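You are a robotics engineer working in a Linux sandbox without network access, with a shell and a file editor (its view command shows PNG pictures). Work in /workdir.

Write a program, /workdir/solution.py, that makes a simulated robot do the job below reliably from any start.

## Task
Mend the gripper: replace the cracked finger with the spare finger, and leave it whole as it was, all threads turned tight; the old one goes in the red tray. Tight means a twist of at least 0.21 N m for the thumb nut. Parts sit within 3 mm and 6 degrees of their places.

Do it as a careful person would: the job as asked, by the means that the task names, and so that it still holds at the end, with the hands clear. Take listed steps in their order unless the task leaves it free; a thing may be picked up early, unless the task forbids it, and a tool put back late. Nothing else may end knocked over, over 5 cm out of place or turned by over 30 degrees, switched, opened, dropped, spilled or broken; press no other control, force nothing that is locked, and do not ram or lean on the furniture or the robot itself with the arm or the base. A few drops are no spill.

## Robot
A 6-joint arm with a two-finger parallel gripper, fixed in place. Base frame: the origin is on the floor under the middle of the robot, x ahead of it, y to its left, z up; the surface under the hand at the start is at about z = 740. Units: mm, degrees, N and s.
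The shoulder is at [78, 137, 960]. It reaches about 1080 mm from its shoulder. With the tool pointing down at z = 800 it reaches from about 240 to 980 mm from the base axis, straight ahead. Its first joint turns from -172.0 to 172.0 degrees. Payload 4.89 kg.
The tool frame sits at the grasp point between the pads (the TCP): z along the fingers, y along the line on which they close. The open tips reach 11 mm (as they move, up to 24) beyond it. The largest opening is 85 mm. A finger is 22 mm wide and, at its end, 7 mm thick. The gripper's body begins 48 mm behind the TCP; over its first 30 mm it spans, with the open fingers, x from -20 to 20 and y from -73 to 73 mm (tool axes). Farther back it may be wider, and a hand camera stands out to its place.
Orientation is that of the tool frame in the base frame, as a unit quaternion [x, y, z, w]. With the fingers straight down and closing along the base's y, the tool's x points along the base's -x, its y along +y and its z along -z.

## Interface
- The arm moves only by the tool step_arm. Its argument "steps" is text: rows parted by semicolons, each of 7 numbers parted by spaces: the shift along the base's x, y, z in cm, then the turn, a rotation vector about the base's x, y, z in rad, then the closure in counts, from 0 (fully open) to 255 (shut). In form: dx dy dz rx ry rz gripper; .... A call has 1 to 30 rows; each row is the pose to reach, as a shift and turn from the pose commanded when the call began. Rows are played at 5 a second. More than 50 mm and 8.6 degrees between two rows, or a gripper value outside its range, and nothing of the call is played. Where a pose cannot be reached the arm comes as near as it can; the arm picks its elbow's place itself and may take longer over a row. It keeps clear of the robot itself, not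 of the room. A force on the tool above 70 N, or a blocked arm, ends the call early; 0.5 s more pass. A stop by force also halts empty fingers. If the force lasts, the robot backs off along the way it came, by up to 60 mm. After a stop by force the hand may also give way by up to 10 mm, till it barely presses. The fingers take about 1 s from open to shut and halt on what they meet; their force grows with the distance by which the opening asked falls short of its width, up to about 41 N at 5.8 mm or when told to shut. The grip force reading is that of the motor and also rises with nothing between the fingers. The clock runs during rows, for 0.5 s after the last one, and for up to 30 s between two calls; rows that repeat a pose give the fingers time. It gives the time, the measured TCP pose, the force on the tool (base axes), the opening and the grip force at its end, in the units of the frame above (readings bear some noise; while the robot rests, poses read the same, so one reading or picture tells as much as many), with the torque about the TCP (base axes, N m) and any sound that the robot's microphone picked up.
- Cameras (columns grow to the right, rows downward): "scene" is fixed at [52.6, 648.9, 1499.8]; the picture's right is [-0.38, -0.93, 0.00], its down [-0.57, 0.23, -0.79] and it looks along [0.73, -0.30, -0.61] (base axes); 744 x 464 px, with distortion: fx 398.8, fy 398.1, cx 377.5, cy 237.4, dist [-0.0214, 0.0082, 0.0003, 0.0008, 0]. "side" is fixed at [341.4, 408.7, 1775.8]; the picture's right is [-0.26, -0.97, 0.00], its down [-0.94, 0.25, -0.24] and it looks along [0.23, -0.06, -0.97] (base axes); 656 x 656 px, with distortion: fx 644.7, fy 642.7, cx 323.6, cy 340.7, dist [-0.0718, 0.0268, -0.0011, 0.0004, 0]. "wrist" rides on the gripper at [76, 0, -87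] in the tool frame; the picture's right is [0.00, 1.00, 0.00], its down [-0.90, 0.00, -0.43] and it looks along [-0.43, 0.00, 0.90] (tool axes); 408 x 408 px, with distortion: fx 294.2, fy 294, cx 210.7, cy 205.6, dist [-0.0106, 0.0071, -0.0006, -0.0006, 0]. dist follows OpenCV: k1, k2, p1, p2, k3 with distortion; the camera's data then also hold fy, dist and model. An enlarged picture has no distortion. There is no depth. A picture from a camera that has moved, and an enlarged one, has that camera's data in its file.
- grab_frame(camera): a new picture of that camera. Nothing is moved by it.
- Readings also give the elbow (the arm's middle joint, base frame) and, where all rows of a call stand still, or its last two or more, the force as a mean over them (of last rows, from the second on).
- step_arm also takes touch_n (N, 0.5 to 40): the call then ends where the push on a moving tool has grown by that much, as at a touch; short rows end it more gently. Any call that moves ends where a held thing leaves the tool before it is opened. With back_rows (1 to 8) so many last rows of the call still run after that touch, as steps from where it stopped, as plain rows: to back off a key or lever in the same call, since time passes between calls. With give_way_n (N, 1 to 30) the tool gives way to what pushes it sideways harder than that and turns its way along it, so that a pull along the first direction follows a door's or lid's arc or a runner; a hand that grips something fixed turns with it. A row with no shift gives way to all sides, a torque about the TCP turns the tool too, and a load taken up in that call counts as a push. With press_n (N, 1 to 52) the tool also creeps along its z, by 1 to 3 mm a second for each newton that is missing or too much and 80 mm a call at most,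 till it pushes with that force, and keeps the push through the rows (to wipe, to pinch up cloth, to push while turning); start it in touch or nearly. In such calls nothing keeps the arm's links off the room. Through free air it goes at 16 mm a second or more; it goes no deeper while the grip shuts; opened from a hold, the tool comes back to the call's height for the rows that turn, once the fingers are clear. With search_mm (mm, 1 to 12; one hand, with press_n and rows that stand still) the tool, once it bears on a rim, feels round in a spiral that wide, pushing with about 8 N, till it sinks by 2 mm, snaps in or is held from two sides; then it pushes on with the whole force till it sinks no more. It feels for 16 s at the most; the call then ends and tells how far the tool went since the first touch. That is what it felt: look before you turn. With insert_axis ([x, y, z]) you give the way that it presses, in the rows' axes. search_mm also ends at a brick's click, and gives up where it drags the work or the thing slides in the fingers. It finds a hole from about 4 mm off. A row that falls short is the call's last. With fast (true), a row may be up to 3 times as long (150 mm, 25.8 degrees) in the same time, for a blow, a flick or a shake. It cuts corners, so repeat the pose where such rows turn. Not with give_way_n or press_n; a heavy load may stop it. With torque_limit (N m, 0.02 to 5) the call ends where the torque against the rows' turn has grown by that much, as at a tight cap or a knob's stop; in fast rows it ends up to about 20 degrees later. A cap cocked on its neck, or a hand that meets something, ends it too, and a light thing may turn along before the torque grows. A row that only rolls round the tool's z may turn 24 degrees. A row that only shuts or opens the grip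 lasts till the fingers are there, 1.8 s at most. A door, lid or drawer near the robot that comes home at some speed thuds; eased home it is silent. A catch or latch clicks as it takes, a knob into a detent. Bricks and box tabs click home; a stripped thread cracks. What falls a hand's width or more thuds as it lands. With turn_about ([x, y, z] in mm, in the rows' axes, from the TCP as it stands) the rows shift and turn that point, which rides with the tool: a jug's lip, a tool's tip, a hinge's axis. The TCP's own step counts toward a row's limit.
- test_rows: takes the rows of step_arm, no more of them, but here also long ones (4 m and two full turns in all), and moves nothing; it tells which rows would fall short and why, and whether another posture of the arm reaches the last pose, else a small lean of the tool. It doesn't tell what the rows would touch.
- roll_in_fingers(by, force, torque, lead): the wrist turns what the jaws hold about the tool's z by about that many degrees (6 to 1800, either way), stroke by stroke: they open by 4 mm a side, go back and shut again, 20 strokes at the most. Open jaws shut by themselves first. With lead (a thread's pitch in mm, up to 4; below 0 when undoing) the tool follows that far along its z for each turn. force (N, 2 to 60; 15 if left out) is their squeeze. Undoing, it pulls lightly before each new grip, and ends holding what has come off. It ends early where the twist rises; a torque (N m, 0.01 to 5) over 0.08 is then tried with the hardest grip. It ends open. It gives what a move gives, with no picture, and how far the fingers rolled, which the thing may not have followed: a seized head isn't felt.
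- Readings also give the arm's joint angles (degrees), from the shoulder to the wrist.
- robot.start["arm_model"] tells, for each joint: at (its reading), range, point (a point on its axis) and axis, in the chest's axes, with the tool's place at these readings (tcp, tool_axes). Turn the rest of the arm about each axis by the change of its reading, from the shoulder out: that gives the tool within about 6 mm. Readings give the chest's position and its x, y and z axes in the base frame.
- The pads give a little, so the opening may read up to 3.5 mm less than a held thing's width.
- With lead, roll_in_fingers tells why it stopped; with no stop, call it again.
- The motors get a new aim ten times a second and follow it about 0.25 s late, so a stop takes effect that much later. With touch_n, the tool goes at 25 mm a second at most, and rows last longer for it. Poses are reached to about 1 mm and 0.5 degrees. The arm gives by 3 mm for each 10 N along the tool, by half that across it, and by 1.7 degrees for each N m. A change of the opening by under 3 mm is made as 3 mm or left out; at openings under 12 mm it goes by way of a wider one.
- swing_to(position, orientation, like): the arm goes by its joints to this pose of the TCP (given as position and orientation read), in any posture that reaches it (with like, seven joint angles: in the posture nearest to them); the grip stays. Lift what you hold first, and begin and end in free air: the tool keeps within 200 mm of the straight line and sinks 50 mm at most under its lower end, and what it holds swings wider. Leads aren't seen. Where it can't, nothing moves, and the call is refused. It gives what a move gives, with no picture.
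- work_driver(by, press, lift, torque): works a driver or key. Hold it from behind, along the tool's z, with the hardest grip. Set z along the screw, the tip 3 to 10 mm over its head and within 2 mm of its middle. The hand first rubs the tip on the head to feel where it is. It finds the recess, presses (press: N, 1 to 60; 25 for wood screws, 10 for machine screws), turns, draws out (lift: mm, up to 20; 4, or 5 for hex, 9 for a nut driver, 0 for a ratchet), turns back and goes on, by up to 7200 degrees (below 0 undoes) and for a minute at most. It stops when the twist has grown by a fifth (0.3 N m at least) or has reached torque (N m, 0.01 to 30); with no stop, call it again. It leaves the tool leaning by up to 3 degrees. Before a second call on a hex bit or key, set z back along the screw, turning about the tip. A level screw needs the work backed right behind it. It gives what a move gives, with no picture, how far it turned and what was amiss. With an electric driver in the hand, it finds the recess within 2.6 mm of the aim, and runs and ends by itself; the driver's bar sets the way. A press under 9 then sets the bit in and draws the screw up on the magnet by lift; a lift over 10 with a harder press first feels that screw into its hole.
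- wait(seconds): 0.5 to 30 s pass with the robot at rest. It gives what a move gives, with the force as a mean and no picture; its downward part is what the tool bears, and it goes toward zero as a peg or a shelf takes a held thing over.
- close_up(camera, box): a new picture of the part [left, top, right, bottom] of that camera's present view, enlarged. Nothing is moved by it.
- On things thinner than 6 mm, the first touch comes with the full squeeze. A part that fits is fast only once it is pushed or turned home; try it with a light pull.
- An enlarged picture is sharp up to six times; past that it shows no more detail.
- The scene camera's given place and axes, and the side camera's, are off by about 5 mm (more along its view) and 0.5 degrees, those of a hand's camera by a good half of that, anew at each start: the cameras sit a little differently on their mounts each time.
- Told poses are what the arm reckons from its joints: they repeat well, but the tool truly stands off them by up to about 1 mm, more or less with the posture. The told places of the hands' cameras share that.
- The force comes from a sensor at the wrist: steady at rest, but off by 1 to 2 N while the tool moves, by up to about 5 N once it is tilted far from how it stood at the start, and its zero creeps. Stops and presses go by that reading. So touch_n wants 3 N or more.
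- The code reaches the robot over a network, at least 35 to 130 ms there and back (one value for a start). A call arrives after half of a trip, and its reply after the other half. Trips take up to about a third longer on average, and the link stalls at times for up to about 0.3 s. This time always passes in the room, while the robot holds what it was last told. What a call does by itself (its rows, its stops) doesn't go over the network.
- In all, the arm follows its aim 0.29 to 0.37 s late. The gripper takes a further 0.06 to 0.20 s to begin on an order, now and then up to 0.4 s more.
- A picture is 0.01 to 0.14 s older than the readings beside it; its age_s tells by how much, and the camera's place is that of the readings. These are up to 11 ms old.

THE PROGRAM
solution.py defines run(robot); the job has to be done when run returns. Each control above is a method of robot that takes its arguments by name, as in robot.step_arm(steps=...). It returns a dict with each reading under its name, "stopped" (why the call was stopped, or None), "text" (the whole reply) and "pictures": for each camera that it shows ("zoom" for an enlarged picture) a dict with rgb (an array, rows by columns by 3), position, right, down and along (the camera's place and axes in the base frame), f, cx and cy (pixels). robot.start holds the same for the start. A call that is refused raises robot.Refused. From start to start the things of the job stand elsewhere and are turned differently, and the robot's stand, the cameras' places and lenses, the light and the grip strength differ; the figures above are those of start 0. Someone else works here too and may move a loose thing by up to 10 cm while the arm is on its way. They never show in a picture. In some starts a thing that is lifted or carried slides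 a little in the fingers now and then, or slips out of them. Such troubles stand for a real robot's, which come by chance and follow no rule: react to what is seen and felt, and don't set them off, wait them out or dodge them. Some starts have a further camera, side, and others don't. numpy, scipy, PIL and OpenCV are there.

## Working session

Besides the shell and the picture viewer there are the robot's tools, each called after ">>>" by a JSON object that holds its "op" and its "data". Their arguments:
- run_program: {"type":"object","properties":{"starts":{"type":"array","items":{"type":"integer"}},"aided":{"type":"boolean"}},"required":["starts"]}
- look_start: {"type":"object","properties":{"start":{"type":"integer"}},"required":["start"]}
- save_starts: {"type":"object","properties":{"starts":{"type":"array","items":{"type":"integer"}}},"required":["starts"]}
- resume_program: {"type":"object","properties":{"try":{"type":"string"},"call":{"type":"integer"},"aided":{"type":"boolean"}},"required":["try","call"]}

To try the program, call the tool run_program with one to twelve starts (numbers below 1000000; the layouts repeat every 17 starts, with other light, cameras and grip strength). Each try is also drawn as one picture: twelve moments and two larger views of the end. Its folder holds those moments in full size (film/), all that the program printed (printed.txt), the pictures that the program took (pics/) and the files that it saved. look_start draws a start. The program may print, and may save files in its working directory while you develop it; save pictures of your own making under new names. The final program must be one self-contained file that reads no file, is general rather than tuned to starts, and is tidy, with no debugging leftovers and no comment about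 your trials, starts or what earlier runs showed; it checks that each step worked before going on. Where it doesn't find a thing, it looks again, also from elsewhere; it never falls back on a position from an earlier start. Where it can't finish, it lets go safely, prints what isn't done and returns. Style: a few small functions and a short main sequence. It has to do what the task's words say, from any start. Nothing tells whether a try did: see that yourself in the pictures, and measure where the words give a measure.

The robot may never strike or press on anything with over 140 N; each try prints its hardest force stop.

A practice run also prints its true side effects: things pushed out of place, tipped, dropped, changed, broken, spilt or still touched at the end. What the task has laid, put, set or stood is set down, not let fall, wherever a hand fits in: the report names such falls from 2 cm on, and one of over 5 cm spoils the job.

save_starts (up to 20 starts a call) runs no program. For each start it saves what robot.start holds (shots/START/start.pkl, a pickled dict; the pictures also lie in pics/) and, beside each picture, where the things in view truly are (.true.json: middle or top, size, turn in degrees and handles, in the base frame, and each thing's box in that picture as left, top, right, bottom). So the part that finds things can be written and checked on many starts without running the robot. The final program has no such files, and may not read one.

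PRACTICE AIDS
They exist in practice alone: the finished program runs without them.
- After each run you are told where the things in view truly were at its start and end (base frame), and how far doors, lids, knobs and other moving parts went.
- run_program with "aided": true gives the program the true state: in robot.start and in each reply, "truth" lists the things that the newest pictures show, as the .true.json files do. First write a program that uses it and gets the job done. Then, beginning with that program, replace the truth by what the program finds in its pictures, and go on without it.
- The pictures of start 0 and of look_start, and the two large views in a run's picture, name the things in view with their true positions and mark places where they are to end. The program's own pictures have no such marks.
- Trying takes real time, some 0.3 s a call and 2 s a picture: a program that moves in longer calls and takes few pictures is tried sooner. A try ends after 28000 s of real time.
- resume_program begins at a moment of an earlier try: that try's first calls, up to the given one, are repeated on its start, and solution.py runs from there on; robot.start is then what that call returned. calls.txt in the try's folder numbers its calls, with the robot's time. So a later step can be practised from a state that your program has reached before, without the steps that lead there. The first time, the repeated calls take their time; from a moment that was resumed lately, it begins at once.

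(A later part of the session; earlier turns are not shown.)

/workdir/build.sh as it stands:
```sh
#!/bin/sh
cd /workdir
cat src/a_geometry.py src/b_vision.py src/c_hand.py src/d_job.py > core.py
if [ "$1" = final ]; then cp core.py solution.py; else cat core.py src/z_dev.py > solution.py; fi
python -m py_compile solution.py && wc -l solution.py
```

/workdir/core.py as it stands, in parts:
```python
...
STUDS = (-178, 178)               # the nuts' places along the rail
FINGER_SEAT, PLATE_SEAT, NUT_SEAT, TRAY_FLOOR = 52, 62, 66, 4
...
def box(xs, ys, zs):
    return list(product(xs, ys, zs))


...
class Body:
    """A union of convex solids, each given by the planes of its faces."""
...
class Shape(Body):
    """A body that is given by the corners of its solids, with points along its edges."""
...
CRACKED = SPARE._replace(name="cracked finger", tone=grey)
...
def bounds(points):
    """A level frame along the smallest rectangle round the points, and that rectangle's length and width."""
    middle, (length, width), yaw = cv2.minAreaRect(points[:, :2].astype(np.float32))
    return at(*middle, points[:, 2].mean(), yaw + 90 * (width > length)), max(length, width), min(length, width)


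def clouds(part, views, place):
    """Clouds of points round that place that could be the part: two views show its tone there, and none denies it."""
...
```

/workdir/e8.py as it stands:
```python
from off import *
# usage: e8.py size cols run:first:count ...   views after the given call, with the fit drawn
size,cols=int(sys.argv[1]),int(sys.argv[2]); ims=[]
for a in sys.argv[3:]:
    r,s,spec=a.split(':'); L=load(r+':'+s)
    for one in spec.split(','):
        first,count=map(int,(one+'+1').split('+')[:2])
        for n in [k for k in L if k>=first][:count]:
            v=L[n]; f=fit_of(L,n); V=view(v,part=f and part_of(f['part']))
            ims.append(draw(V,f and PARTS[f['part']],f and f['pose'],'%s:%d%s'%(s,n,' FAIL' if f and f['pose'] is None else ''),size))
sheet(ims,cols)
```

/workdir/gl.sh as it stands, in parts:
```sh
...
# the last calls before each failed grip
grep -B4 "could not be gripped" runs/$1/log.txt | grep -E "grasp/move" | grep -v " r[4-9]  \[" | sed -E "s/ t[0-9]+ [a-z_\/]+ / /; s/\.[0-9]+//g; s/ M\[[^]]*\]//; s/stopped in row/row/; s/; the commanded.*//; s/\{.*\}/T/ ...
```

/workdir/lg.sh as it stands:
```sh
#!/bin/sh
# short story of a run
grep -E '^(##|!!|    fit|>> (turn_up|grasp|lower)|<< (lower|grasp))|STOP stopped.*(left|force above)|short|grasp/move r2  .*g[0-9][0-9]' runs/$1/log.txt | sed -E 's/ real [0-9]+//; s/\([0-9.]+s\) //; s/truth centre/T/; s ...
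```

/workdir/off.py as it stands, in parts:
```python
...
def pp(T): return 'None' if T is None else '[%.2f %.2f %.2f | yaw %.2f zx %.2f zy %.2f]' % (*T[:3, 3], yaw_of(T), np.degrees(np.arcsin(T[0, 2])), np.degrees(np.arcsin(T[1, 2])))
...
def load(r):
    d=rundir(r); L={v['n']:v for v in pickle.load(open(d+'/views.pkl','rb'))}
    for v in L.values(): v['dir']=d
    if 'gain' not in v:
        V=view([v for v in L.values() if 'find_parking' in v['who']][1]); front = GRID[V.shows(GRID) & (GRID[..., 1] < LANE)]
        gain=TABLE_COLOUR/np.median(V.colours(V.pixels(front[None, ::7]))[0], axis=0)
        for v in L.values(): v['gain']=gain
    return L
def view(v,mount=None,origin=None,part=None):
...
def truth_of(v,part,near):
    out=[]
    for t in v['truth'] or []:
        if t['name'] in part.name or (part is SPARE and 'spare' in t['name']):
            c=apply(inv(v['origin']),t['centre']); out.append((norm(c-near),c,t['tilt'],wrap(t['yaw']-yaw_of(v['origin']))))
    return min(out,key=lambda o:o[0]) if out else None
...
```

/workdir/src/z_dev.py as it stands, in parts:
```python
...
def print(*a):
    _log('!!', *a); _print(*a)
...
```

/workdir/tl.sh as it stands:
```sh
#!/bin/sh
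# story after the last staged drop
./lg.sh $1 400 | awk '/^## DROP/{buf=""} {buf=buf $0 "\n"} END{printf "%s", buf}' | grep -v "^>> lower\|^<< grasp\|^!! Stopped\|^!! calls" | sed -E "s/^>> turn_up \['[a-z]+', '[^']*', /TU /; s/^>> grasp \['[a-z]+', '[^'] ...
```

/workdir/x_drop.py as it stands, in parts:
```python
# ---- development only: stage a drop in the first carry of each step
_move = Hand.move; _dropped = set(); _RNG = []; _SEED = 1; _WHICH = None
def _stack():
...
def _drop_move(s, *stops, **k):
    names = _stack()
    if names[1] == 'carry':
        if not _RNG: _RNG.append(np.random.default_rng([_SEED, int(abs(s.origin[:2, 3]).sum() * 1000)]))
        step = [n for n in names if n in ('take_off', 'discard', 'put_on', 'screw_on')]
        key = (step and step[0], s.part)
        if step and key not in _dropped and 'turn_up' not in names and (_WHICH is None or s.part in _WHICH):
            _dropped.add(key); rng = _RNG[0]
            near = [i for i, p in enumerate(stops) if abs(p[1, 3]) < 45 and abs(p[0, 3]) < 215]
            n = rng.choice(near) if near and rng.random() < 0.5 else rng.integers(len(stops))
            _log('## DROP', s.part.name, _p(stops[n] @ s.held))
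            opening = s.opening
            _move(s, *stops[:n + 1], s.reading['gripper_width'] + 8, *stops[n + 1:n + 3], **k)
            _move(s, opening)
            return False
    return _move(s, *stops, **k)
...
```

>>> {"op": "resume_program", "data": {"try": "024_start12", "call": 412, "aided": true}}

```text
start 12: the program ran to its end; ended at 1386 s after 125 calls; force stops 0; side effects: none; picture: runs/025_start12/film.png
truly, at the start (base frame, mm): blue finger middle [740.0, 480.0, 820.0], turned -90.0 degrees; blue finger middle [740.0, 415.0, 820.0], turned -90.0 degrees; blue finger middle [740.0, 350.0, 820.0], turned -90.0 degrees; spare finger middle [675.0, 125.0, 772.0], turned -52.0 degrees; blue finger middle [740.0, 220.0, 820.0], turned -90.0 degrees; keeper plate middle [740.0, 350.0, 809.0], turned -90.0 degrees; thumb nut middle [740.0, 528.0, 815.0], turned -90.0 degrees; thumb nut middle [740.0, 172.0, 815.0], turned -90.0 degrees; cracked finger middle [740.0, 285.0, 820.0], turned -90.0 degrees; red tray top [663.0, 571.0, 744.0], turned 88.0 degrees; green tray middle [675.0, 125.0, 750.0], turned -52.0 degrees
truly, at the end (base frame, mm): blue finger middle [740.0, 480.0, 820.0], turned -90.0 degrees; blue finger middle [740.0, 415.0, 820.0], turned -90.0 degrees; blue finger middle [740.0, 350.0, 820.0], turned -90.0 degrees; spare finger middle [740.0, 285.0, 820.0], turned -90.0 degrees; blue finger middle [740.0, 220.0, 820.0], turned 90.0 degrees; keeper plate middle [740.0, 350.0, 809.0], turned -90.0 degrees; thumb nut middle [568.0, 531.0, 749.0], turned -128.0 degrees; thumb nut middle [573.0, 240.0, 749.0], turned -68.0 degrees; cracked finger middle [663.0, 571.0, 772.0], turned 88.0 degrees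; red tray top [663.0, 571.0, 744.0], turned 88.0 degrees; leaflet middle [998.0, 336.0, 873.0], turned -89.0 degrees; green tray middle [675.0, 125.0, 750.0], turned -52.0 degrees; red tray middle [663.0, 571.0, 750.0], turned 88.0 degrees
calls 125 sim 1385.9 real 1313
```

```bash
cd /workdir && mkdir -p old/v25 && cp -r src old/v25/ && ./build.sh && sed -i "s/'discard', 'put_on', 'screw_on')\]/'discard', 'put_on', 'screw_on')]/; s/_SEED = 1/_SEED = 2/" x_drop.py && cat x_drop.py >> solution.py && python -m py_compile solution.py
```

```text
1212 solution.py
```

>>> {"op": "run_program", "data": {"starts": [6,10,11,13,14,0,2,8], "aided": true}}

```text
start 6: the program ran to its end; ended at 1336 s after 476 calls; force stops 0; side effects: none; picture: runs/026_start6/film.png
truly, at the start (base frame, mm): blue finger middle [640.0, 530.0, 820.0], turned -90.0 degrees; blue finger middle [640.0, 465.0, 820.0], turned -90.0 degrees; blue finger middle [640.0, 400.0, 820.0], turned -90.0 degrees; spare finger middle [539.0, 232.0, 772.0], turned -111.0 degrees; blue finger middle [640.0, 270.0, 820.0], turned -90.0 degrees; keeper plate middle [640.0, 400.0, 809.0], turned -90.0 degrees; thumb nut middle [640.0, 578.0, 815.0], turned -90.0 degrees; thumb nut middle [640.0, 222.0, 815.0], turned -90.0 degrees; cracked finger middle [640.0, 335.0, 820.0], turned -90.0 degrees; red tray top [663.0, 656.0, 744.0], turned 75.0 degrees
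truly, at the end (base frame, mm): blue finger middle [640.0, 530.0, 820.0], turned -90.0 degrees; blue finger middle [640.0, 465.0, 820.0], turned -90.0 degrees; blue finger middle [640.0, 400.0, 820.0], turned -90.0 degrees; spare finger middle [530.0, 228.0, 772.0], turned -109.0 degrees; blue finger middle [640.0, 270.0, 820.0], turned -90.0 degrees; keeper plate middle [380.0, 399.0, 747.0], turned -89.0 degrees; thumb nut middle [474.0, 509.0, 749.0], turned 23.0 degrees; thumb nut middle [456.0, 310.0, 749.0], turned -158.0 degrees; cracked finger middle [599.0, 335.0, 776.0], turned -92.0 degrees; red tray top [663.0, 656.0, 744.0], turned 75.0 degrees; red tray middle [663.0, 656.0, 750.0], turned 75.0 degrees
Setback: the left thumb nut did not get to its place.
Setback: the right thumb nut did not get to its place.
Setback: the keeper plate did not get to its place.
Setback: the cracked finger did not get to its place.
Stopped: the cracked finger was not found. Not done: discard the cracked finger, put on the spare finger, refit the keeper plate, screw on the left thumb nut, screw on the right thumb nut.
calls 476 sim 1335.8 real 1431

start 10: the program ran to its end; ended at 1044 s after 349 calls; force stops 0; side effects: none; picture: runs/026_start10/film.png
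truly, at the start (base frame, mm): blue finger middle [690.0, 430.0, 820.0], turned -90.0 degrees; blue finger middle [690.0, 365.0, 820.0], turned -90.0 degrees; blue finger middle [690.0, 300.0, 820.0], turned -90.0 degrees; spare finger middle [665.0, 7.0, 772.0], turned -126.0 degrees; blue finger middle [690.0, 170.0, 820.0], turned -90.0 degrees; keeper plate middle [690.0, 300.0, 809.0], turned -90.0 degrees; thumb nut middle [690.0, 478.0, 815.0], turned -90.0 degrees; thumb nut middle [690.0, 122.0, 815.0], turned -90.0 degrees; cracked finger middle [690.0, 235.0, 820.0], turned -90.0 degrees; red tray top [678.0, 525.0, 744.0], turned 37.0 degrees; green tray middle [665.0, 7.0, 750.0], turned -126.0 degrees; leaflet middle [898.0, 239.0, 873.0], turned -84.0 degrees
truly, at the end (base frame, mm): blue finger middle [690.0, 430.0, 820.0], turned -90.0 degrees; blue finger middle [690.0, 365.0, 820.0], turned -90.0 degrees; blue finger middle [690.0, 300.0, 820.0], turned -90.0 degrees; spare finger middle [665.0, 7.0, 772.0], turned -126.0 degrees; blue finger middle [690.0, 170.0, 820.0], turned -90.0 degrees; keeper plate middle [429.0, 300.0, 747.0], turned -90.0 degrees; thumb nut middle [524.0, 465.0, 749.0], turned -68.0 degrees; thumb nut middle [524.0, 189.0, 749.0], turned 94.0 degrees; cracked finger middle [645.0, 235.0, 776.0], turned -86.0 degrees; red tray top [678.0, 525.0, 744.0], turned 37.0 degrees
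Setback: the left thumb nut did not get to its place.
Setback: the right thumb nut did not get to its place.
Setback: the keeper plate did not get to its place.
Setback: the cracked finger did not get to its place.
Stopped: the cracked finger was not found. Not done: discard the cracked finger, put on the spare finger, refit the keeper plate, screw on the left thumb nut, screw on the right thumb nut.
calls 349 sim 1044.2 real 1191

start 11: the program ran to its end; ended at 1095 s after 390 calls; force stops 0; side effects: none; picture: runs/026_start11/film.png
truly, at the start (base frame, mm): blue finger middle [640.0, 380.0, 820.0], turned -90.0 degrees; blue finger middle [640.0, 315.0, 820.0], turned -90.0 degrees; blue finger middle [640.0, 250.0, 820.0], turned -90.0 degrees; spare finger middle [770.0, -58.0, 772.0], turned -61.0 degrees; blue finger middle [640.0, 120.0, 820.0], turned -90.0 degrees; keeper plate middle [640.0, 250.0, 809.0], turned -90.0 degrees; thumb nut middle [640.0, 428.0, 815.0], turned -90.0 degrees; thumb nut middle [640.0, 72.0, 815.0], turned -90.0 degrees; cracked finger middle [640.0, 185.0, 820.0], turned -90.0 degrees; red tray top [602.0, 467.0, 744.0], turned 67.0 degrees; leaflet middle [858.0, 322.0, 873.0], turned -91.0 degrees; green tray middle [770.0, -58.0, 750.0], turned -61.0 degrees; red tray middle [602.0, 467.0, 750.0], turned 67.0 degrees
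truly, at the end (base frame, mm): blue finger middle [640.0, 380.0, 820.0], turned -90.0 degrees; blue finger middle [640.0, 315.0, 820.0], turned -90.0 degrees; blue finger middle [640.0, 250.0, 820.0], turned -90.0 degrees; spare finger middle [770.0, -58.0, 772.0], turned -61.0 degrees; blue finger middle [640.0, 120.0, 820.0], turned -90.0 degrees; keeper plate middle [380.0, 250.0, 747.0], turned -90.0 degrees; thumb nut middle [473.0, 414.0, 749.0], turned -68.0 degrees; thumb nut middle [473.0, 141.0, 749.0], turned -180.0 degrees; cracked finger middle [608.0, 172.0, 776.0], turned -93.0 degrees; red tray top [602.0, 467.0, 744.0], turned 67.0 degrees; red tray middle [602.0, 467.0, 750.0], turned 67.0 degrees
Setback: the left thumb nut did not get to its place.
Setback: the right thumb nut did not get to its place.
Setback: the keeper plate did not get to its place.
Setback: the cracked finger did not get to its place.
Stopped: the cracked finger was not found. Not done: discard the cracked finger, put on the spare finger, refit the keeper plate, screw on the left thumb nut, screw on the right thumb nut.
calls 390 sim 1095.1 real 1249

start 13: the program ran to its end; ended at 1320 s after 504 calls; force stops 0; side effects: none; picture: runs/026_start13/film.png
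truly, at the start (base frame, mm): blue finger middle [380.0, -640.0, 820.0], turned 180.0 degrees; blue finger middle [315.0, -640.0, 820.0], turned 180.0 degrees; blue finger middle [250.0, -640.0, 820.0], turned 180.0 degrees; spare finger middle [48.0, -515.0, 772.0], turned -149.0 degrees; blue finger middle [120.0, -640.0, 820.0], turned 180.0 degrees; keeper plate middle [250.0, -640.0, 809.0], turned 180.0 degrees; thumb nut middle [428.0, -640.0, 815.0], turned -180.0 degrees; thumb nut middle [72.0, -640.0, 815.0], turned -180.0 degrees; cracked finger middle [185.0, -640.0, 820.0], turned 180.0 degrees; red tray top [464.0, -625.0, 744.0], turned 144.0 degrees
truly, at the end (base frame, mm): 
Setback: the left thumb nut did not get to its place.
Setback: the right thumb nut did not get to its place.
Setback: the right thumb nut could not be gripped.
Setback: the keeper plate did not get to its place.
Setback: the keeper plate could not be gripped.
Setback: the keeper plate could not be gripped.
Setback: the keeper plate could not be gripped.
Setback: the keeper plate could not be gripped.
Setback: the keeper plate could not be gripped.
Stopped: it went wrong too often. Not done: take off the keeper plate, discard the cracked finger, put on the spare finger, refit the keeper plate, screw on the left thumb nut, screw on the right thumb nut.
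calls 504 sim 1319.8 real 1468

start 14: the program ran to its end; ended at 1322 s after 527 calls; force stops 0; side effects: none; picture: runs/026_start14/film.png
truly, at the start (base frame, mm): blue finger middle [640.0, 380.0, 820.0], turned -90.0 degrees; blue finger middle [640.0, 315.0, 820.0], turned -90.0 degrees; blue finger middle [640.0, 250.0, 820.0], turned -90.0 degrees; spare finger middle [696.0, -46.0, 772.0], turned -83.0 degrees; blue finger middle [640.0, 120.0, 820.0], turned -90.0 degrees; keeper plate middle [640.0, 250.0, 809.0], turned -90.0 degrees; thumb nut middle [640.0, 428.0, 815.0], turned -90.0 degrees; thumb nut middle [640.0, 72.0, 815.0], turned -90.0 degrees; cracked finger middle [640.0, 185.0, 820.0], turned -90.0 degrees; red tray top [682.0, 509.0, 744.0], turned -20.0 degrees
truly, at the end (base frame, mm): blue finger middle [640.0, 380.0, 820.0], turned -90.0 degrees; blue finger middle [640.0, 315.0, 820.0], turned -90.0 degrees; blue finger middle [640.0, 250.0, 820.0], turned -90.0 degrees; spare finger middle [640.0, 185.0, 820.0], turned -90.0 degrees; blue finger middle [640.0, 120.0, 820.0], turned -90.0 degrees; keeper plate middle [640.0, 250.0, 809.0], turned -90.0 degrees; thumb nut middle [457.0, 360.0, 752.0], turned -100.0 degrees; thumb nut middle [484.0, 139.0, 749.0], turned 170.0 degrees; cracked finger middle [682.0, 509.0, 772.0], turned -80.0 degrees; red tray top [682.0, 509.0, 744.0], turned -20.0 degrees; leaflet middle [928.0, 227.0, 873.0], turned -101.0 degrees; red tray middle [682.0, 509.0, 750.0], turned -20.0 degrees; green tray middle [696.0, -46.0, 750.0], turned -83.0 degrees
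Setback: the left thumb nut did not get to its place.
Setback: the right thumb nut did not get to its place.
Setback: the keeper plate did not get to its place.
Setback: the cracked finger did not get to its place.
Setback: the spare finger did not get to its place.
Setback: the keeper plate did not get to its place.
The gripper is mended.
calls 527 sim 1321.5 real 1382

start 0: the program ran to its end; ended at 1417 s after 527 calls; force stops 1, the hardest at 70 N; side effects: none; picture: runs/026_start0/film.png
truly, at the start (base frame, mm): blue finger middle [640.0, 480.0, 820.0], turned -90.0 degrees; blue finger middle [640.0, 415.0, 820.0], turned -90.0 degrees; blue finger middle [640.0, 350.0, 820.0], turned -90.0 degrees; spare finger middle [589.0, 42.0, 772.0], turned -125.0 degrees; blue finger middle [640.0, 220.0, 820.0], turned -90.0 degrees; keeper plate middle [640.0, 350.0, 809.0], turned -90.0 degrees; thumb nut middle [640.0, 528.0, 815.0], turned -90.0 degrees; thumb nut middle [640.0, 172.0, 815.0], turned -90.0 degrees; cracked finger middle [640.0, 285.0, 820.0], turned -90.0 degrees; red tray top [636.0, 627.0, 744.0], turned -152.0 degrees; green tray middle [589.0, 42.0, 750.0], turned -125.0 degrees
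truly, at the end (base frame, mm): blue finger middle [640.0, 480.0, 820.0], turned -90.0 degrees; blue finger middle [640.0, 415.0, 820.0], turned -90.0 degrees; blue finger middle [640.0, 350.0, 820.0], turned -90.0 degrees; spare finger middle [600.0, 211.0, 750.0], turned -166.0 degrees; blue finger middle [646.0, 221.0, 822.0], turned -90.0 degrees; keeper plate middle [380.0, 351.0, 747.0], turned -90.0 degrees; thumb nut middle [474.0, 459.0, 749.0], turned -68.0 degrees; thumb nut middle [474.0, 199.0, 749.0], turned -158.0 degrees; cracked finger middle [635.0, 626.0, 772.0], turned -93.0 degrees; red tray top [636.0, 627.0, 744.0], turned -152.0 degrees; leaflet middle [831.0, 328.0, 873.0], turned -90.0 degrees; green tray middle [589.0, 42.0, 750.0], turned -125.0 degrees; red tray middle [636.0, 627.0, 750.0], turned -152.0 degrees
Setback: the left thumb nut did not get to its place.
Setback: the right thumb nut did not get to its place.
Setback: the right thumb nut did not get to its place.
Setback: the keeper plate did not get to its place.
Setback: the cracked finger did not get to its place.
Setback: the spare finger did not get to its place.
Setback: the spare finger could not be gripped.
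Setback: the spare finger could not be gripped.
Setback: the spare finger could not be gripped.
Setback: the spare finger could not be gripped.
Setback: the spare finger could not be gripped.
Stopped: it went wrong too often. Not done: put on the spare finger, refit the keeper plate, screw on the left thumb nut, screw on the right thumb nut.
calls 527 sim 1417.3 real 1475

start 2: the program ran to its end; ended at 1856 s after 710 calls; force stops 0; side effects: none; picture: runs/026_start2/film.png
truly, at the start (base frame, mm): blue finger middle [640.0, 430.0, 820.0], turned -90.0 degrees; blue finger middle [640.0, 365.0, 820.0], turned -90.0 degrees; blue finger middle [640.0, 300.0, 820.0], turned -90.0 degrees; spare finger middle [538.0, 41.0, 772.0], turned -111.0 degrees; blue finger middle [640.0, 170.0, 820.0], turned -90.0 degrees; keeper plate middle [640.0, 300.0, 809.0], turned -90.0 degrees; thumb nut middle [640.0, 478.0, 815.0], turned -90.0 degrees; thumb nut middle [640.0, 122.0, 815.0], turned -90.0 degrees; cracked finger middle [640.0, 235.0, 820.0], turned -90.0 degrees; red tray top [672.0, 547.0, 744.0], turned -106.0 degrees; green tray middle [538.0, 41.0, 750.0], turned -111.0 degrees
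truly, at the end (base frame, mm): blue finger middle [640.0, 430.0, 820.0], turned -90.0 degrees; blue finger middle [640.0, 365.0, 820.0], turned -90.0 degrees; blue finger middle [640.0, 300.0, 820.0], turned -90.0 degrees; spare finger middle [640.0, 235.0, 820.0], turned 90.0 degrees; blue finger middle [640.0, 170.0, 820.0], turned -90.0 degrees; keeper plate middle [640.0, 300.0, 809.0], turned -90.0 degrees; thumb nut middle [468.0, 411.0, 749.0], turned -150.0 degrees; thumb nut middle [472.0, 191.0, 749.0], turned -158.0 degrees; cracked finger middle [672.0, 547.0, 772.0], turned -76.0 degrees; red tray top [672.0, 547.0, 744.0], turned -106.0 degrees; leaflet middle [908.0, 313.0, 873.0], turned -80.0 degrees; red tray middle [672.0, 547.0, 750.0], turned -106.0 degrees; green tray middle [522.0, 21.0, 750.0], turned -100.0 degrees
Setback: the left thumb nut did not get to its place.
Setback: the right thumb nut did not get to its place.
Setback: the keeper plate did not get to its place.
Setback: the cracked finger did not get to its place.
Setback: the spare finger did not get to its place.
Setback: the spare finger did not get to its place.
Setback: the keeper plate did not get to its place.
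The gripper is mended.
calls 710 sim 1856.0 real 1910

start 8: the program ran to its end; ended at 1581 s after 631 calls; force stops 0; side effects: none; picture: runs/026_start8/film.png
truly, at the start (base frame, mm): blue finger middle [792.0, -466.0, 820.0], turned -135.0 degrees; blue finger middle [746.0, -512.0, 820.0], turned -135.0 degrees; blue finger middle [700.0, -558.0, 820.0], turned -135.0 degrees; spare finger middle [529.0, -766.0, 772.0], turned -109.0 degrees; blue finger middle [608.0, -650.0, 820.0], turned -135.0 degrees; keeper plate middle [700.0, -558.0, 809.0], turned -135.0 degrees; thumb nut middle [826.0, -432.0, 815.0], turned -135.0 degrees; thumb nut middle [574.0, -684.0, 815.0], turned -135.0 degrees; cracked finger middle [654.0, -604.0, 820.0], turned -135.0 degrees; red tray top [847.0, -406.0, 744.0], turned 63.0 degrees
truly, at the end (base frame, mm): blue finger middle [793.0, -466.0, 820.0], turned -135.0 degrees; blue finger middle [746.0, -513.0, 820.0], turned -135.0 degrees; blue finger middle [700.0, -559.0, 820.0], turned -135.0 degrees; spare finger middle [654.0, -605.0, 820.0], turned -135.0 degrees; blue finger middle [608.0, -650.0, 820.0], turned -135.0 degrees; keeper plate middle [700.0, -558.0, 809.0], turned -135.0 degrees; thumb nut middle [657.0, -361.0, 749.0], turned -75.0 degrees; thumb nut middle [505.0, -519.0, 749.0], turned -58.0 degrees; cracked finger middle [859.0, -384.0, 772.0], turned 63.0 degrees; red tray top [847.0, -406.0, 744.0], turned 63.0 degrees; leaflet middle [871.0, -719.0, 873.0], turned -141.0 degrees; red tray middle [847.0, -406.0, 750.0], turned 63.0 degrees; green tray middle [529.0, -766.0, 750.0], turned -109.0 degrees
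Setback: the left thumb nut did not get to its place.
Setback: the right thumb nut did not get to its place.
Setback: the keeper plate did not get to its place.
Setback: the cracked finger did not get to its place.
Setback: the spare finger did not get to its place.
Setback: the spare finger did not get to its place.
Setback: the spare finger could not be gripped.
Setback: the keeper plate did not get to its place.
The gripper is mended.
calls 631 sim 1580.6 real 1627
```

```bash
cd /workdir && for s in 13 0; do echo == $s; ./tl.sh 026_start$s 200 170 | grep "^##\|^TU\|^G\|fit\|STOP" | head -11; done; for s in 6 10 11; do awk '/^## DROP/{buf=""} {buf=buf $0 "\n"} END{printf "%s", buf}' runs/026_start$s/log.txt | grep -A12 ">> search" | grep "grab_frame\|fit" | head -4 | cut -c1-100| tr '\n' ' '; echo; done
```

```text
== 13
## DROP plate [-0 -30 121 yaw 180 zx 0 zy 0]
 fit plate [0 -110 18 yaw -165 zx 1 zy 0] tilt 178  T [ 0 -110 12. ] yaw 14 tilt 178 z [-2. 25.]
TU 'plain True w48 [0 -110 23 yaw -165 zx -1 zy -0]']
G '[0 -110 28 yaw 14 zx 1 zy 0]', '']
G '[193 -260 26 yaw 180 zx -45 zy 0]', '']
 fit plate [0 -260 13 yaw -0 zx 0 zy -1] tilt 179  
TU 'plain True w48 [0 -260 23 yaw 179 zx -0 zy 1]']
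G '[0 -260 23 yaw -0 zx 0 zy -1]', '']
G '[211 -314 26 yaw 180 zx -45 zy 0]', '']
 fit plate None tilt -1 [0 0 0 ] T [ 18. -314 7. ] yaw 0 tilt 180 z [ 0. 14.]
 fit plate [18 -314 13 yaw 0 zx -0 zy -1] tilt 179  T [ 18. -314 7. ] yaw 0 tilt 180 z [ 0. 14.]
== 0
## DROP finger [65 -42 73 yaw 180 zx -0 zy -0]
 fit finger [112 -46 14 yaw 104 zx 73 zy 13] tilt 98  T [138 -39 10. ] yaw -76 tilt 98 z [-7. 27.]
TU 'plain False w42 [137 -40 35 yaw -165 zx 29 zy 6]']
G '[137 -40 35 yaw 14 zx -29 zy -6]', '']
 fit finger [112 -47 14 yaw 104 zx 73 zy 14] tilt 98  T [138 -39 10. ] yaw -76 tilt 98 z [-7. 27.]
TU 'plain False w42 [132 -42 32 yaw -165 zx 0 zy 0]']
G '[132 -42 32 yaw 14 zx 0 zy 0]', '']
 fit finger None tilt -1  T [138 -39 10. ] yaw -76 tilt 98 z [-7. 27.]
 fit finger [112 -46 13 yaw 104 zx 73 zy 13] tilt 98  T [138 -39 10. ] yaw -76 tilt 98 z [-7. 27.]
TU 'plain False w42 [132 -41 32 yaw 14 zx 0 zy 0]']
G '[132 -41 32 yaw -165 zx -0 zy -0]', '']
381 grab_frame survey/look_round/look 383 grab_frame survey/look_round/look 385 grab_frame survey/look_round/look 
275 grab_frame survey/look_round/look 277 grab_frame survey/look_round/look 279 grab_frame survey/look_round/look 283 grab_frame survey/look_round/look 
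274 grab_frame survey/look_round/look 276 grab_frame survey/look_round/look 278 grab_frame survey/look_round/look 
```

```bash
cd /workdir && cat e10.py; grep -B6 -A3 "force above\|above 70" runs/026_start0/log.txt | sed -E 's/; the commanded.*//; s/\.[0-9]+ / /g' | cut -c1-210
```

```text
from off import *
# all recorded close triples of search: carve, guess, fit, compare with the truth
seen=set(); out=[]
for d in sorted(glob.glob('runs/01[4-7]_start*')):
    r='%d:%s'%(int(d[5:8]),d.split('start')[1]); L=load(r)
    for n,v in L.items():
        for f in v.get('fits',[]):
            if f['views']==3 and len(f['guesses'])>1:
                part=part_of(f['part']); near=apply(f['guesses'][0],(0,0,part.middle)); t=truth_of(v,part,near)
                if t is None or t[0]>(130 if part is PLATE else 45): continue
                key=(r,part.name[-3:],tuple(t[1].round(-1)))
                if key in seen or (part is SPARE and t[2]<2 and abs(t[1][2]-32)<1): continue
                seen.add(key); out.append((r,n,f,t))
pickle.dump(out,open('triples.pkl','wb'))
for r,n,f,t in out:
    L=load(r); part=part_of(f['part']); V=views_of(L,n,f); t0=time.time()
    cl=clouds(part,V,t[1])
    if not cl: print(r,n,part.name,'no cloud',t[1],t[2]); continue
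    c=min(cl,key=lambda c:norm(c.mean(0)-t[1])); b=bounds(c)
    print(r,n,part.name[-6:],'T',t[1].round(),t[2],'n',len(cl),len(c),'rect',(b[0][:3,3]-t[1]).round(),'mean',(c.mean(0)-t[1]).round(),'%.0f %.0f %.1fs'%(b[1],b[2],time.time()-t0))
```

```bash
cd /workdir && grep "turn_over/grasp\|grasp/travel.*short\|grasp/align.*short" runs/026_start13/log.txt | head -4 | sed -E 's/; the commanded.*//; s/\.[0-9]+ / /g; s/ M\[[^]]*\]//' | cut -c1-330; grep -B3 "could not be gripped" runs/026_start13/log.txt | sed -n 6,8p | cut -c1-330; echo; grep -n "STOP" runs/026_start0/log.txt | grep -v "changed by as much\|torque" | sed -E 's/; the commanded.*//; s/\.[0-9]+ / /g' | cut -c1-260
```

```text
240 t710 grasp/travel/move r18  [191 -75 139 | yaw 119 zx 14 zy -25.43] F[-1.6, -1.2, -0.6] w42 g0  ["out of reach, approached as far as the arm can: row 14 (row 14: the arm would meet the robot's body; short by 15 mm and 0 degrees)"]
345 t972 turn_over/grasp/move r1  [0 -259 68 | yaw 179 zx -0 zy 0.11] F[-0.1, 0.1, -0.4] w54 g0  
346 t978 grasp/travel/move r28  [167 -259 149 | yaw 46 zx 22 zy 23.26] F[-0.3, 0.2, 0.0] w54 g0  ["out of reach, approached as far as the arm can: row 26 (row 26: the arm would meet the robot's body; short by 3 mm and 3 degrees)"]
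347 t979 turn_over/grasp/move r6  [167 -259 149 | yaw 46 zx 22 zy 23.28] F[-0.3, 0.3, 0.4] w54 g0  ["out of reach, approached as far as the arm can: row 3 (row 3: the arm would meet the robot's body; short by 11 mm and 0 degrees)"]
345 t972 turn_over/grasp/move r1  [0.69 -259.76 68.80 | yaw 179.90 zx -0.23 zy 0.11] F[-0.1, 0.1, -0.4] M[-0.01, 0.0, -0.01] w54.4 g0  
346 t978 grasp/travel/move r28  [167.79 -259.51 149.70 | yaw 46.32 zx 22.54 zy 23.26] F[-0.3, 0.2, 0.0] M[-0.01, -0.02, 0.0] w54.4 g0  ["out of reach, approached as far as the arm can: row 26 (row 26: the arm would meet the robot's body; short by 3.0 mm and 3.0 degrees)"]
347 t979 turn_over/grasp/move r6  [167.69 -259.71 149.90 | yaw 46.44 zx 22.51 zy 23.28] F[-0.3, 0.3, 0.4] M[-0.03, -0.01, 0.01] w54.4 g0  ["out of reach, approached as far as the arm can: row 3 (row 3: the arm would meet the robot's body; short by 11.0 mm and 0.0 degrees)"]

87:71 t222 set_down/carry/move r7  [-177 -0 117 | yaw -124 zx 0 zy 0.08] F[0.1, 0.3, 0.1] M[-0.06, 0.02, -0.01] w18 g0 STOP stopped in row 1: the held thing left the tool
212:167 t518 set_down/carry/move r8  [110 -166 54 | yaw 179 zx -0 zy -0.08] F[0.6, 0.1, -0.5] M[-0.01, 0.07, 0.01] w17 g0 STOP stopped in row 8: the held thing left the tool
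620:457 t1243 grasp/travel/move r7  [132 -41 88 | yaw 13 zx 0 zy -1.11] F[-1.7, 0.2, 3.3] M[-0.08, -0.07, 0.0] w54 g0 STOP stopped in row 7: the force on the tool passed its limit at 70 N (the readings are from after the stop)
```

```bash
cd /workdir && python e8.py 400 3 026:6:381+3 026:11:274+3
```

```text
(no output)
```

View /workdir/v/a.png

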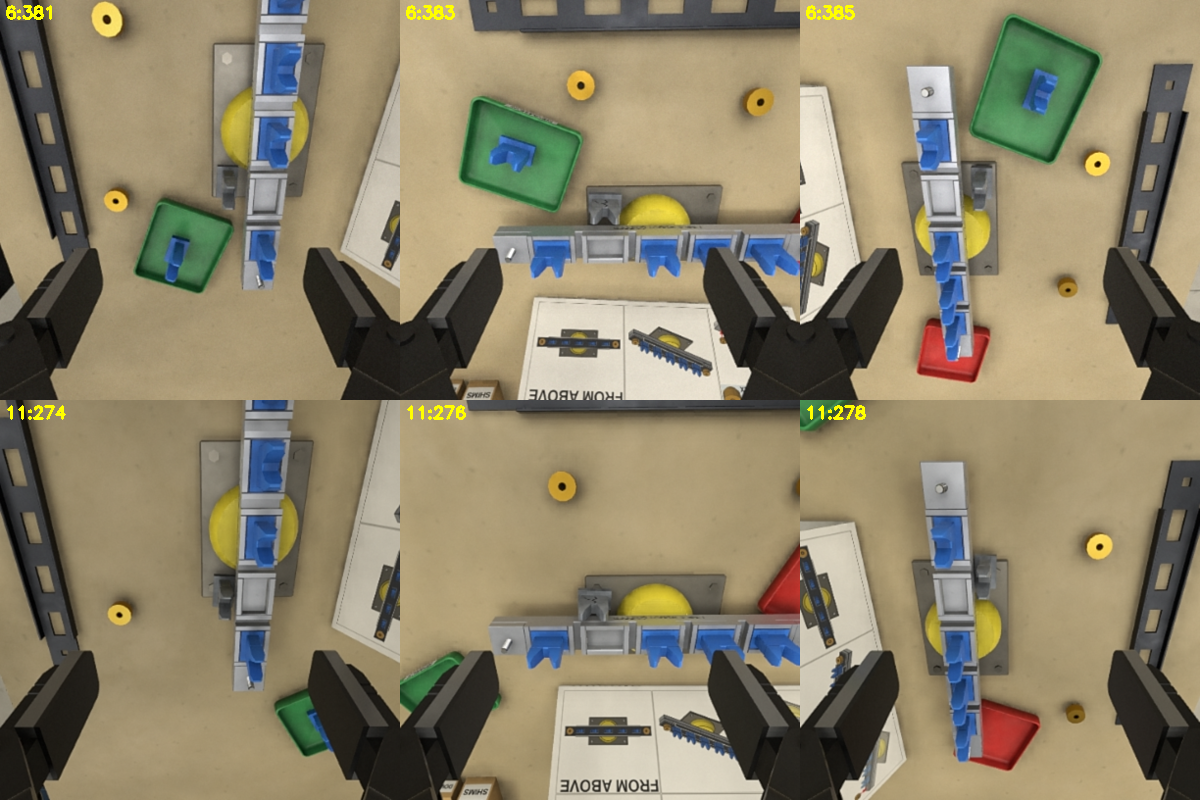

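```bash
cd /workdir && cat > e17.py <<'E'
from off import *
import off
RAILS=Shape([box((-200, 200), (-22, 22), (36, PLATE_SEAT - 1)),*(box((x - 4, x + 4), (-4, 4), (36, 81)) for x in STUDS)],100)
for r,n in (('26:6',381),('26:10',275),('26:11',274),('26:14',None),('26:2',None)):
    L=load(r); ks=list(L)
    if n is None:
        lg=open(L[ks[0]]['dir']+'/log.txt').read(); i=lg.index(">> search ['cracked"); n=int([l for l in lg[i:].split('\n') if 'grab_frame' in l][0].split()[0])
    i=ks.index(n); V=[view(L[k],part=CRACKED) for k in ks[i:i+3]]
    for v in V: v.lookalikes=Body(RAILS.planes)
    t=truth_of(L[n],CRACKED,np.zeros(3)); print(r,t and (t[1].round(),t[2]))
    for c in clouds(CRACKED,V,np.array([65,-60,0])):
        b=bounds(c); print('   ',len(c),pp(b[0]),'%.0f %.0f'%b[1:],c[:,2].max(),c.mean(0).round())
E
python e17.py
```

```text
26:6 (array([ 65., -41.,  36.]), 0)
    540 [-53.00 -38.00 26.50 | yaw 180.00 zx 0.00 zy 0.00] 52 36 68.0 [-53. -43.  27.]
    190 [-53.00 40.00 26.97 | yaw 0.00 zx 0.00 zy 0.00] 52 24 60.0 [-53.  41.  27.]
    76 [25.00 -52.00 124.84 | yaw 180.00 zx 0.00 zy 0.00] 32 16 148.0 [ 29. -52. 125.]
    280 [57.00 40.00 25.34 | yaw 180.00 zx 0.00 zy 0.00] 48 24 52.0 [59. 41. 25.]
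    1000 [63.00 -40.00 34.64 | yaw 180.00 zx 0.00 zy 0.00] 44 40 84.0 [ 65. -42.  35.]
    1089 [132.14 84.66 116.22 | yaw 66.80 zx 0.00 zy 0.00] 84 49 148.0 [137.  82. 116.]
26:10 (array([ 65., -45.,  36.]), 0)
    702 [-49.00 -38.00 27.10 | yaw 180.00 zx 0.00 zy 0.00] 60 36 72.0 [-52. -43.  27.]
    255 [-51.00 40.00 27.81 | yaw 180.00 zx 0.00 zy 0.00] 56 24 60.0 [-53.  41.  28.]
    95 [21.00 -52.00 124.13 | yaw 180.00 zx 0.00 zy 0.00] 40 16 148.0 [ 28. -52. 124.]
    114 [17.00 10.00 118.14 | yaw 180.00 zx 0.00 zy 0.00] 32 20 140.0 [ 19.  11. 118.]
    285 [55.00 40.00 25.16 | yaw 180.00 zx 0.00 zy 0.00] 52 24 52.0 [58. 41. 25.]
    963 [63.00 -40.00 33.58 | yaw 180.00 zx 0.00 zy 0.00] 44 40 84.0 [ 64. -43.  34.]
26:11 (array([ 78., -31.,  36.]), 0)
    696 [-51.00 -38.00 28.19 | yaw 180.00 zx 0.00 zy 0.00] 56 36 76.0 [-51. -43.  28.]
    244 [-51.00 40.00 26.97 | yaw 180.00 zx 0.00 zy 0.00] 56 24 64.0 [-52.  41.  27.]
    81 [26.20 -48.40 128.49 | yaw 26.57 zx 0.00 zy 0.00] 38 20 148.0 [ 29. -47. 128.]
    315 [57.00 40.00 23.78 | yaw 180.00 zx 0.00 zy 0.00] 56 24 52.0 [60. 41. 24.]
    1116 [75.00 -38.00 35.18 | yaw 180.00 zx 0.00 zy 0.00] 44 36 88.0 [ 75. -38.  35.]
    710 [108.83 70.35 125.66 | yaw 52.13 zx 0.00 zy 0.00] 79 34 148.0 [109.  75. 126.]
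26:14 (array([-167.,  -71.,   28.]), 0)
    1017 [-167.00 -72.00 11.37 | yaw 180.00 zx 0.00 zy 0.00] 40 24 64.0 [-167.  -70.   11.]
    447 [-69.00 -38.00 26.39 | yaw 90.00 zx 0.00 zy 0.00] 36 36 64.0 [-74. -44.  26.]
    356 [-55.00 40.00 26.45 | yaw 0.00 zx 0.00 zy 0.00] 64 24 64.0 [-64.  41.  26.]
    133 [-61.00 -50.00 124.51 | yaw 0.00 zx 0.00 zy 0.00] 36 20 140.0 [-67. -51. 125.]
    64 [-56.45 10.62 116.69 | yaw 21.80 zx 0.00 zy 0.00] 47 13 136.0 [-58.  11. 117.]
    157 [-43.00 -190.00 126.90 | yaw 90.00 zx 0.00 zy 0.00] 36 32 148.0 [ -39. -189.  127.]
    452 [43.05 -40.44 28.51 | yaw 6.34 zx 0.00 zy 0.00] 72 36 68.0 [ 43. -46.  29.]Traceback (most recent call last):
  File "/workdir/e17.py", line 7, in <module>
    lg=open(L[ks[0]]['dir']+'/log.txt').read(); i=lg.index(">> search ['cracked"); n=int([l for l in lg[i:].split('\n') if 'grab_frame' in l][0].split()[0])
                                                  ~~~~~~~~^^^^^^^^^^^^^^^^^^^^^^^
ValueError: substring not found
```

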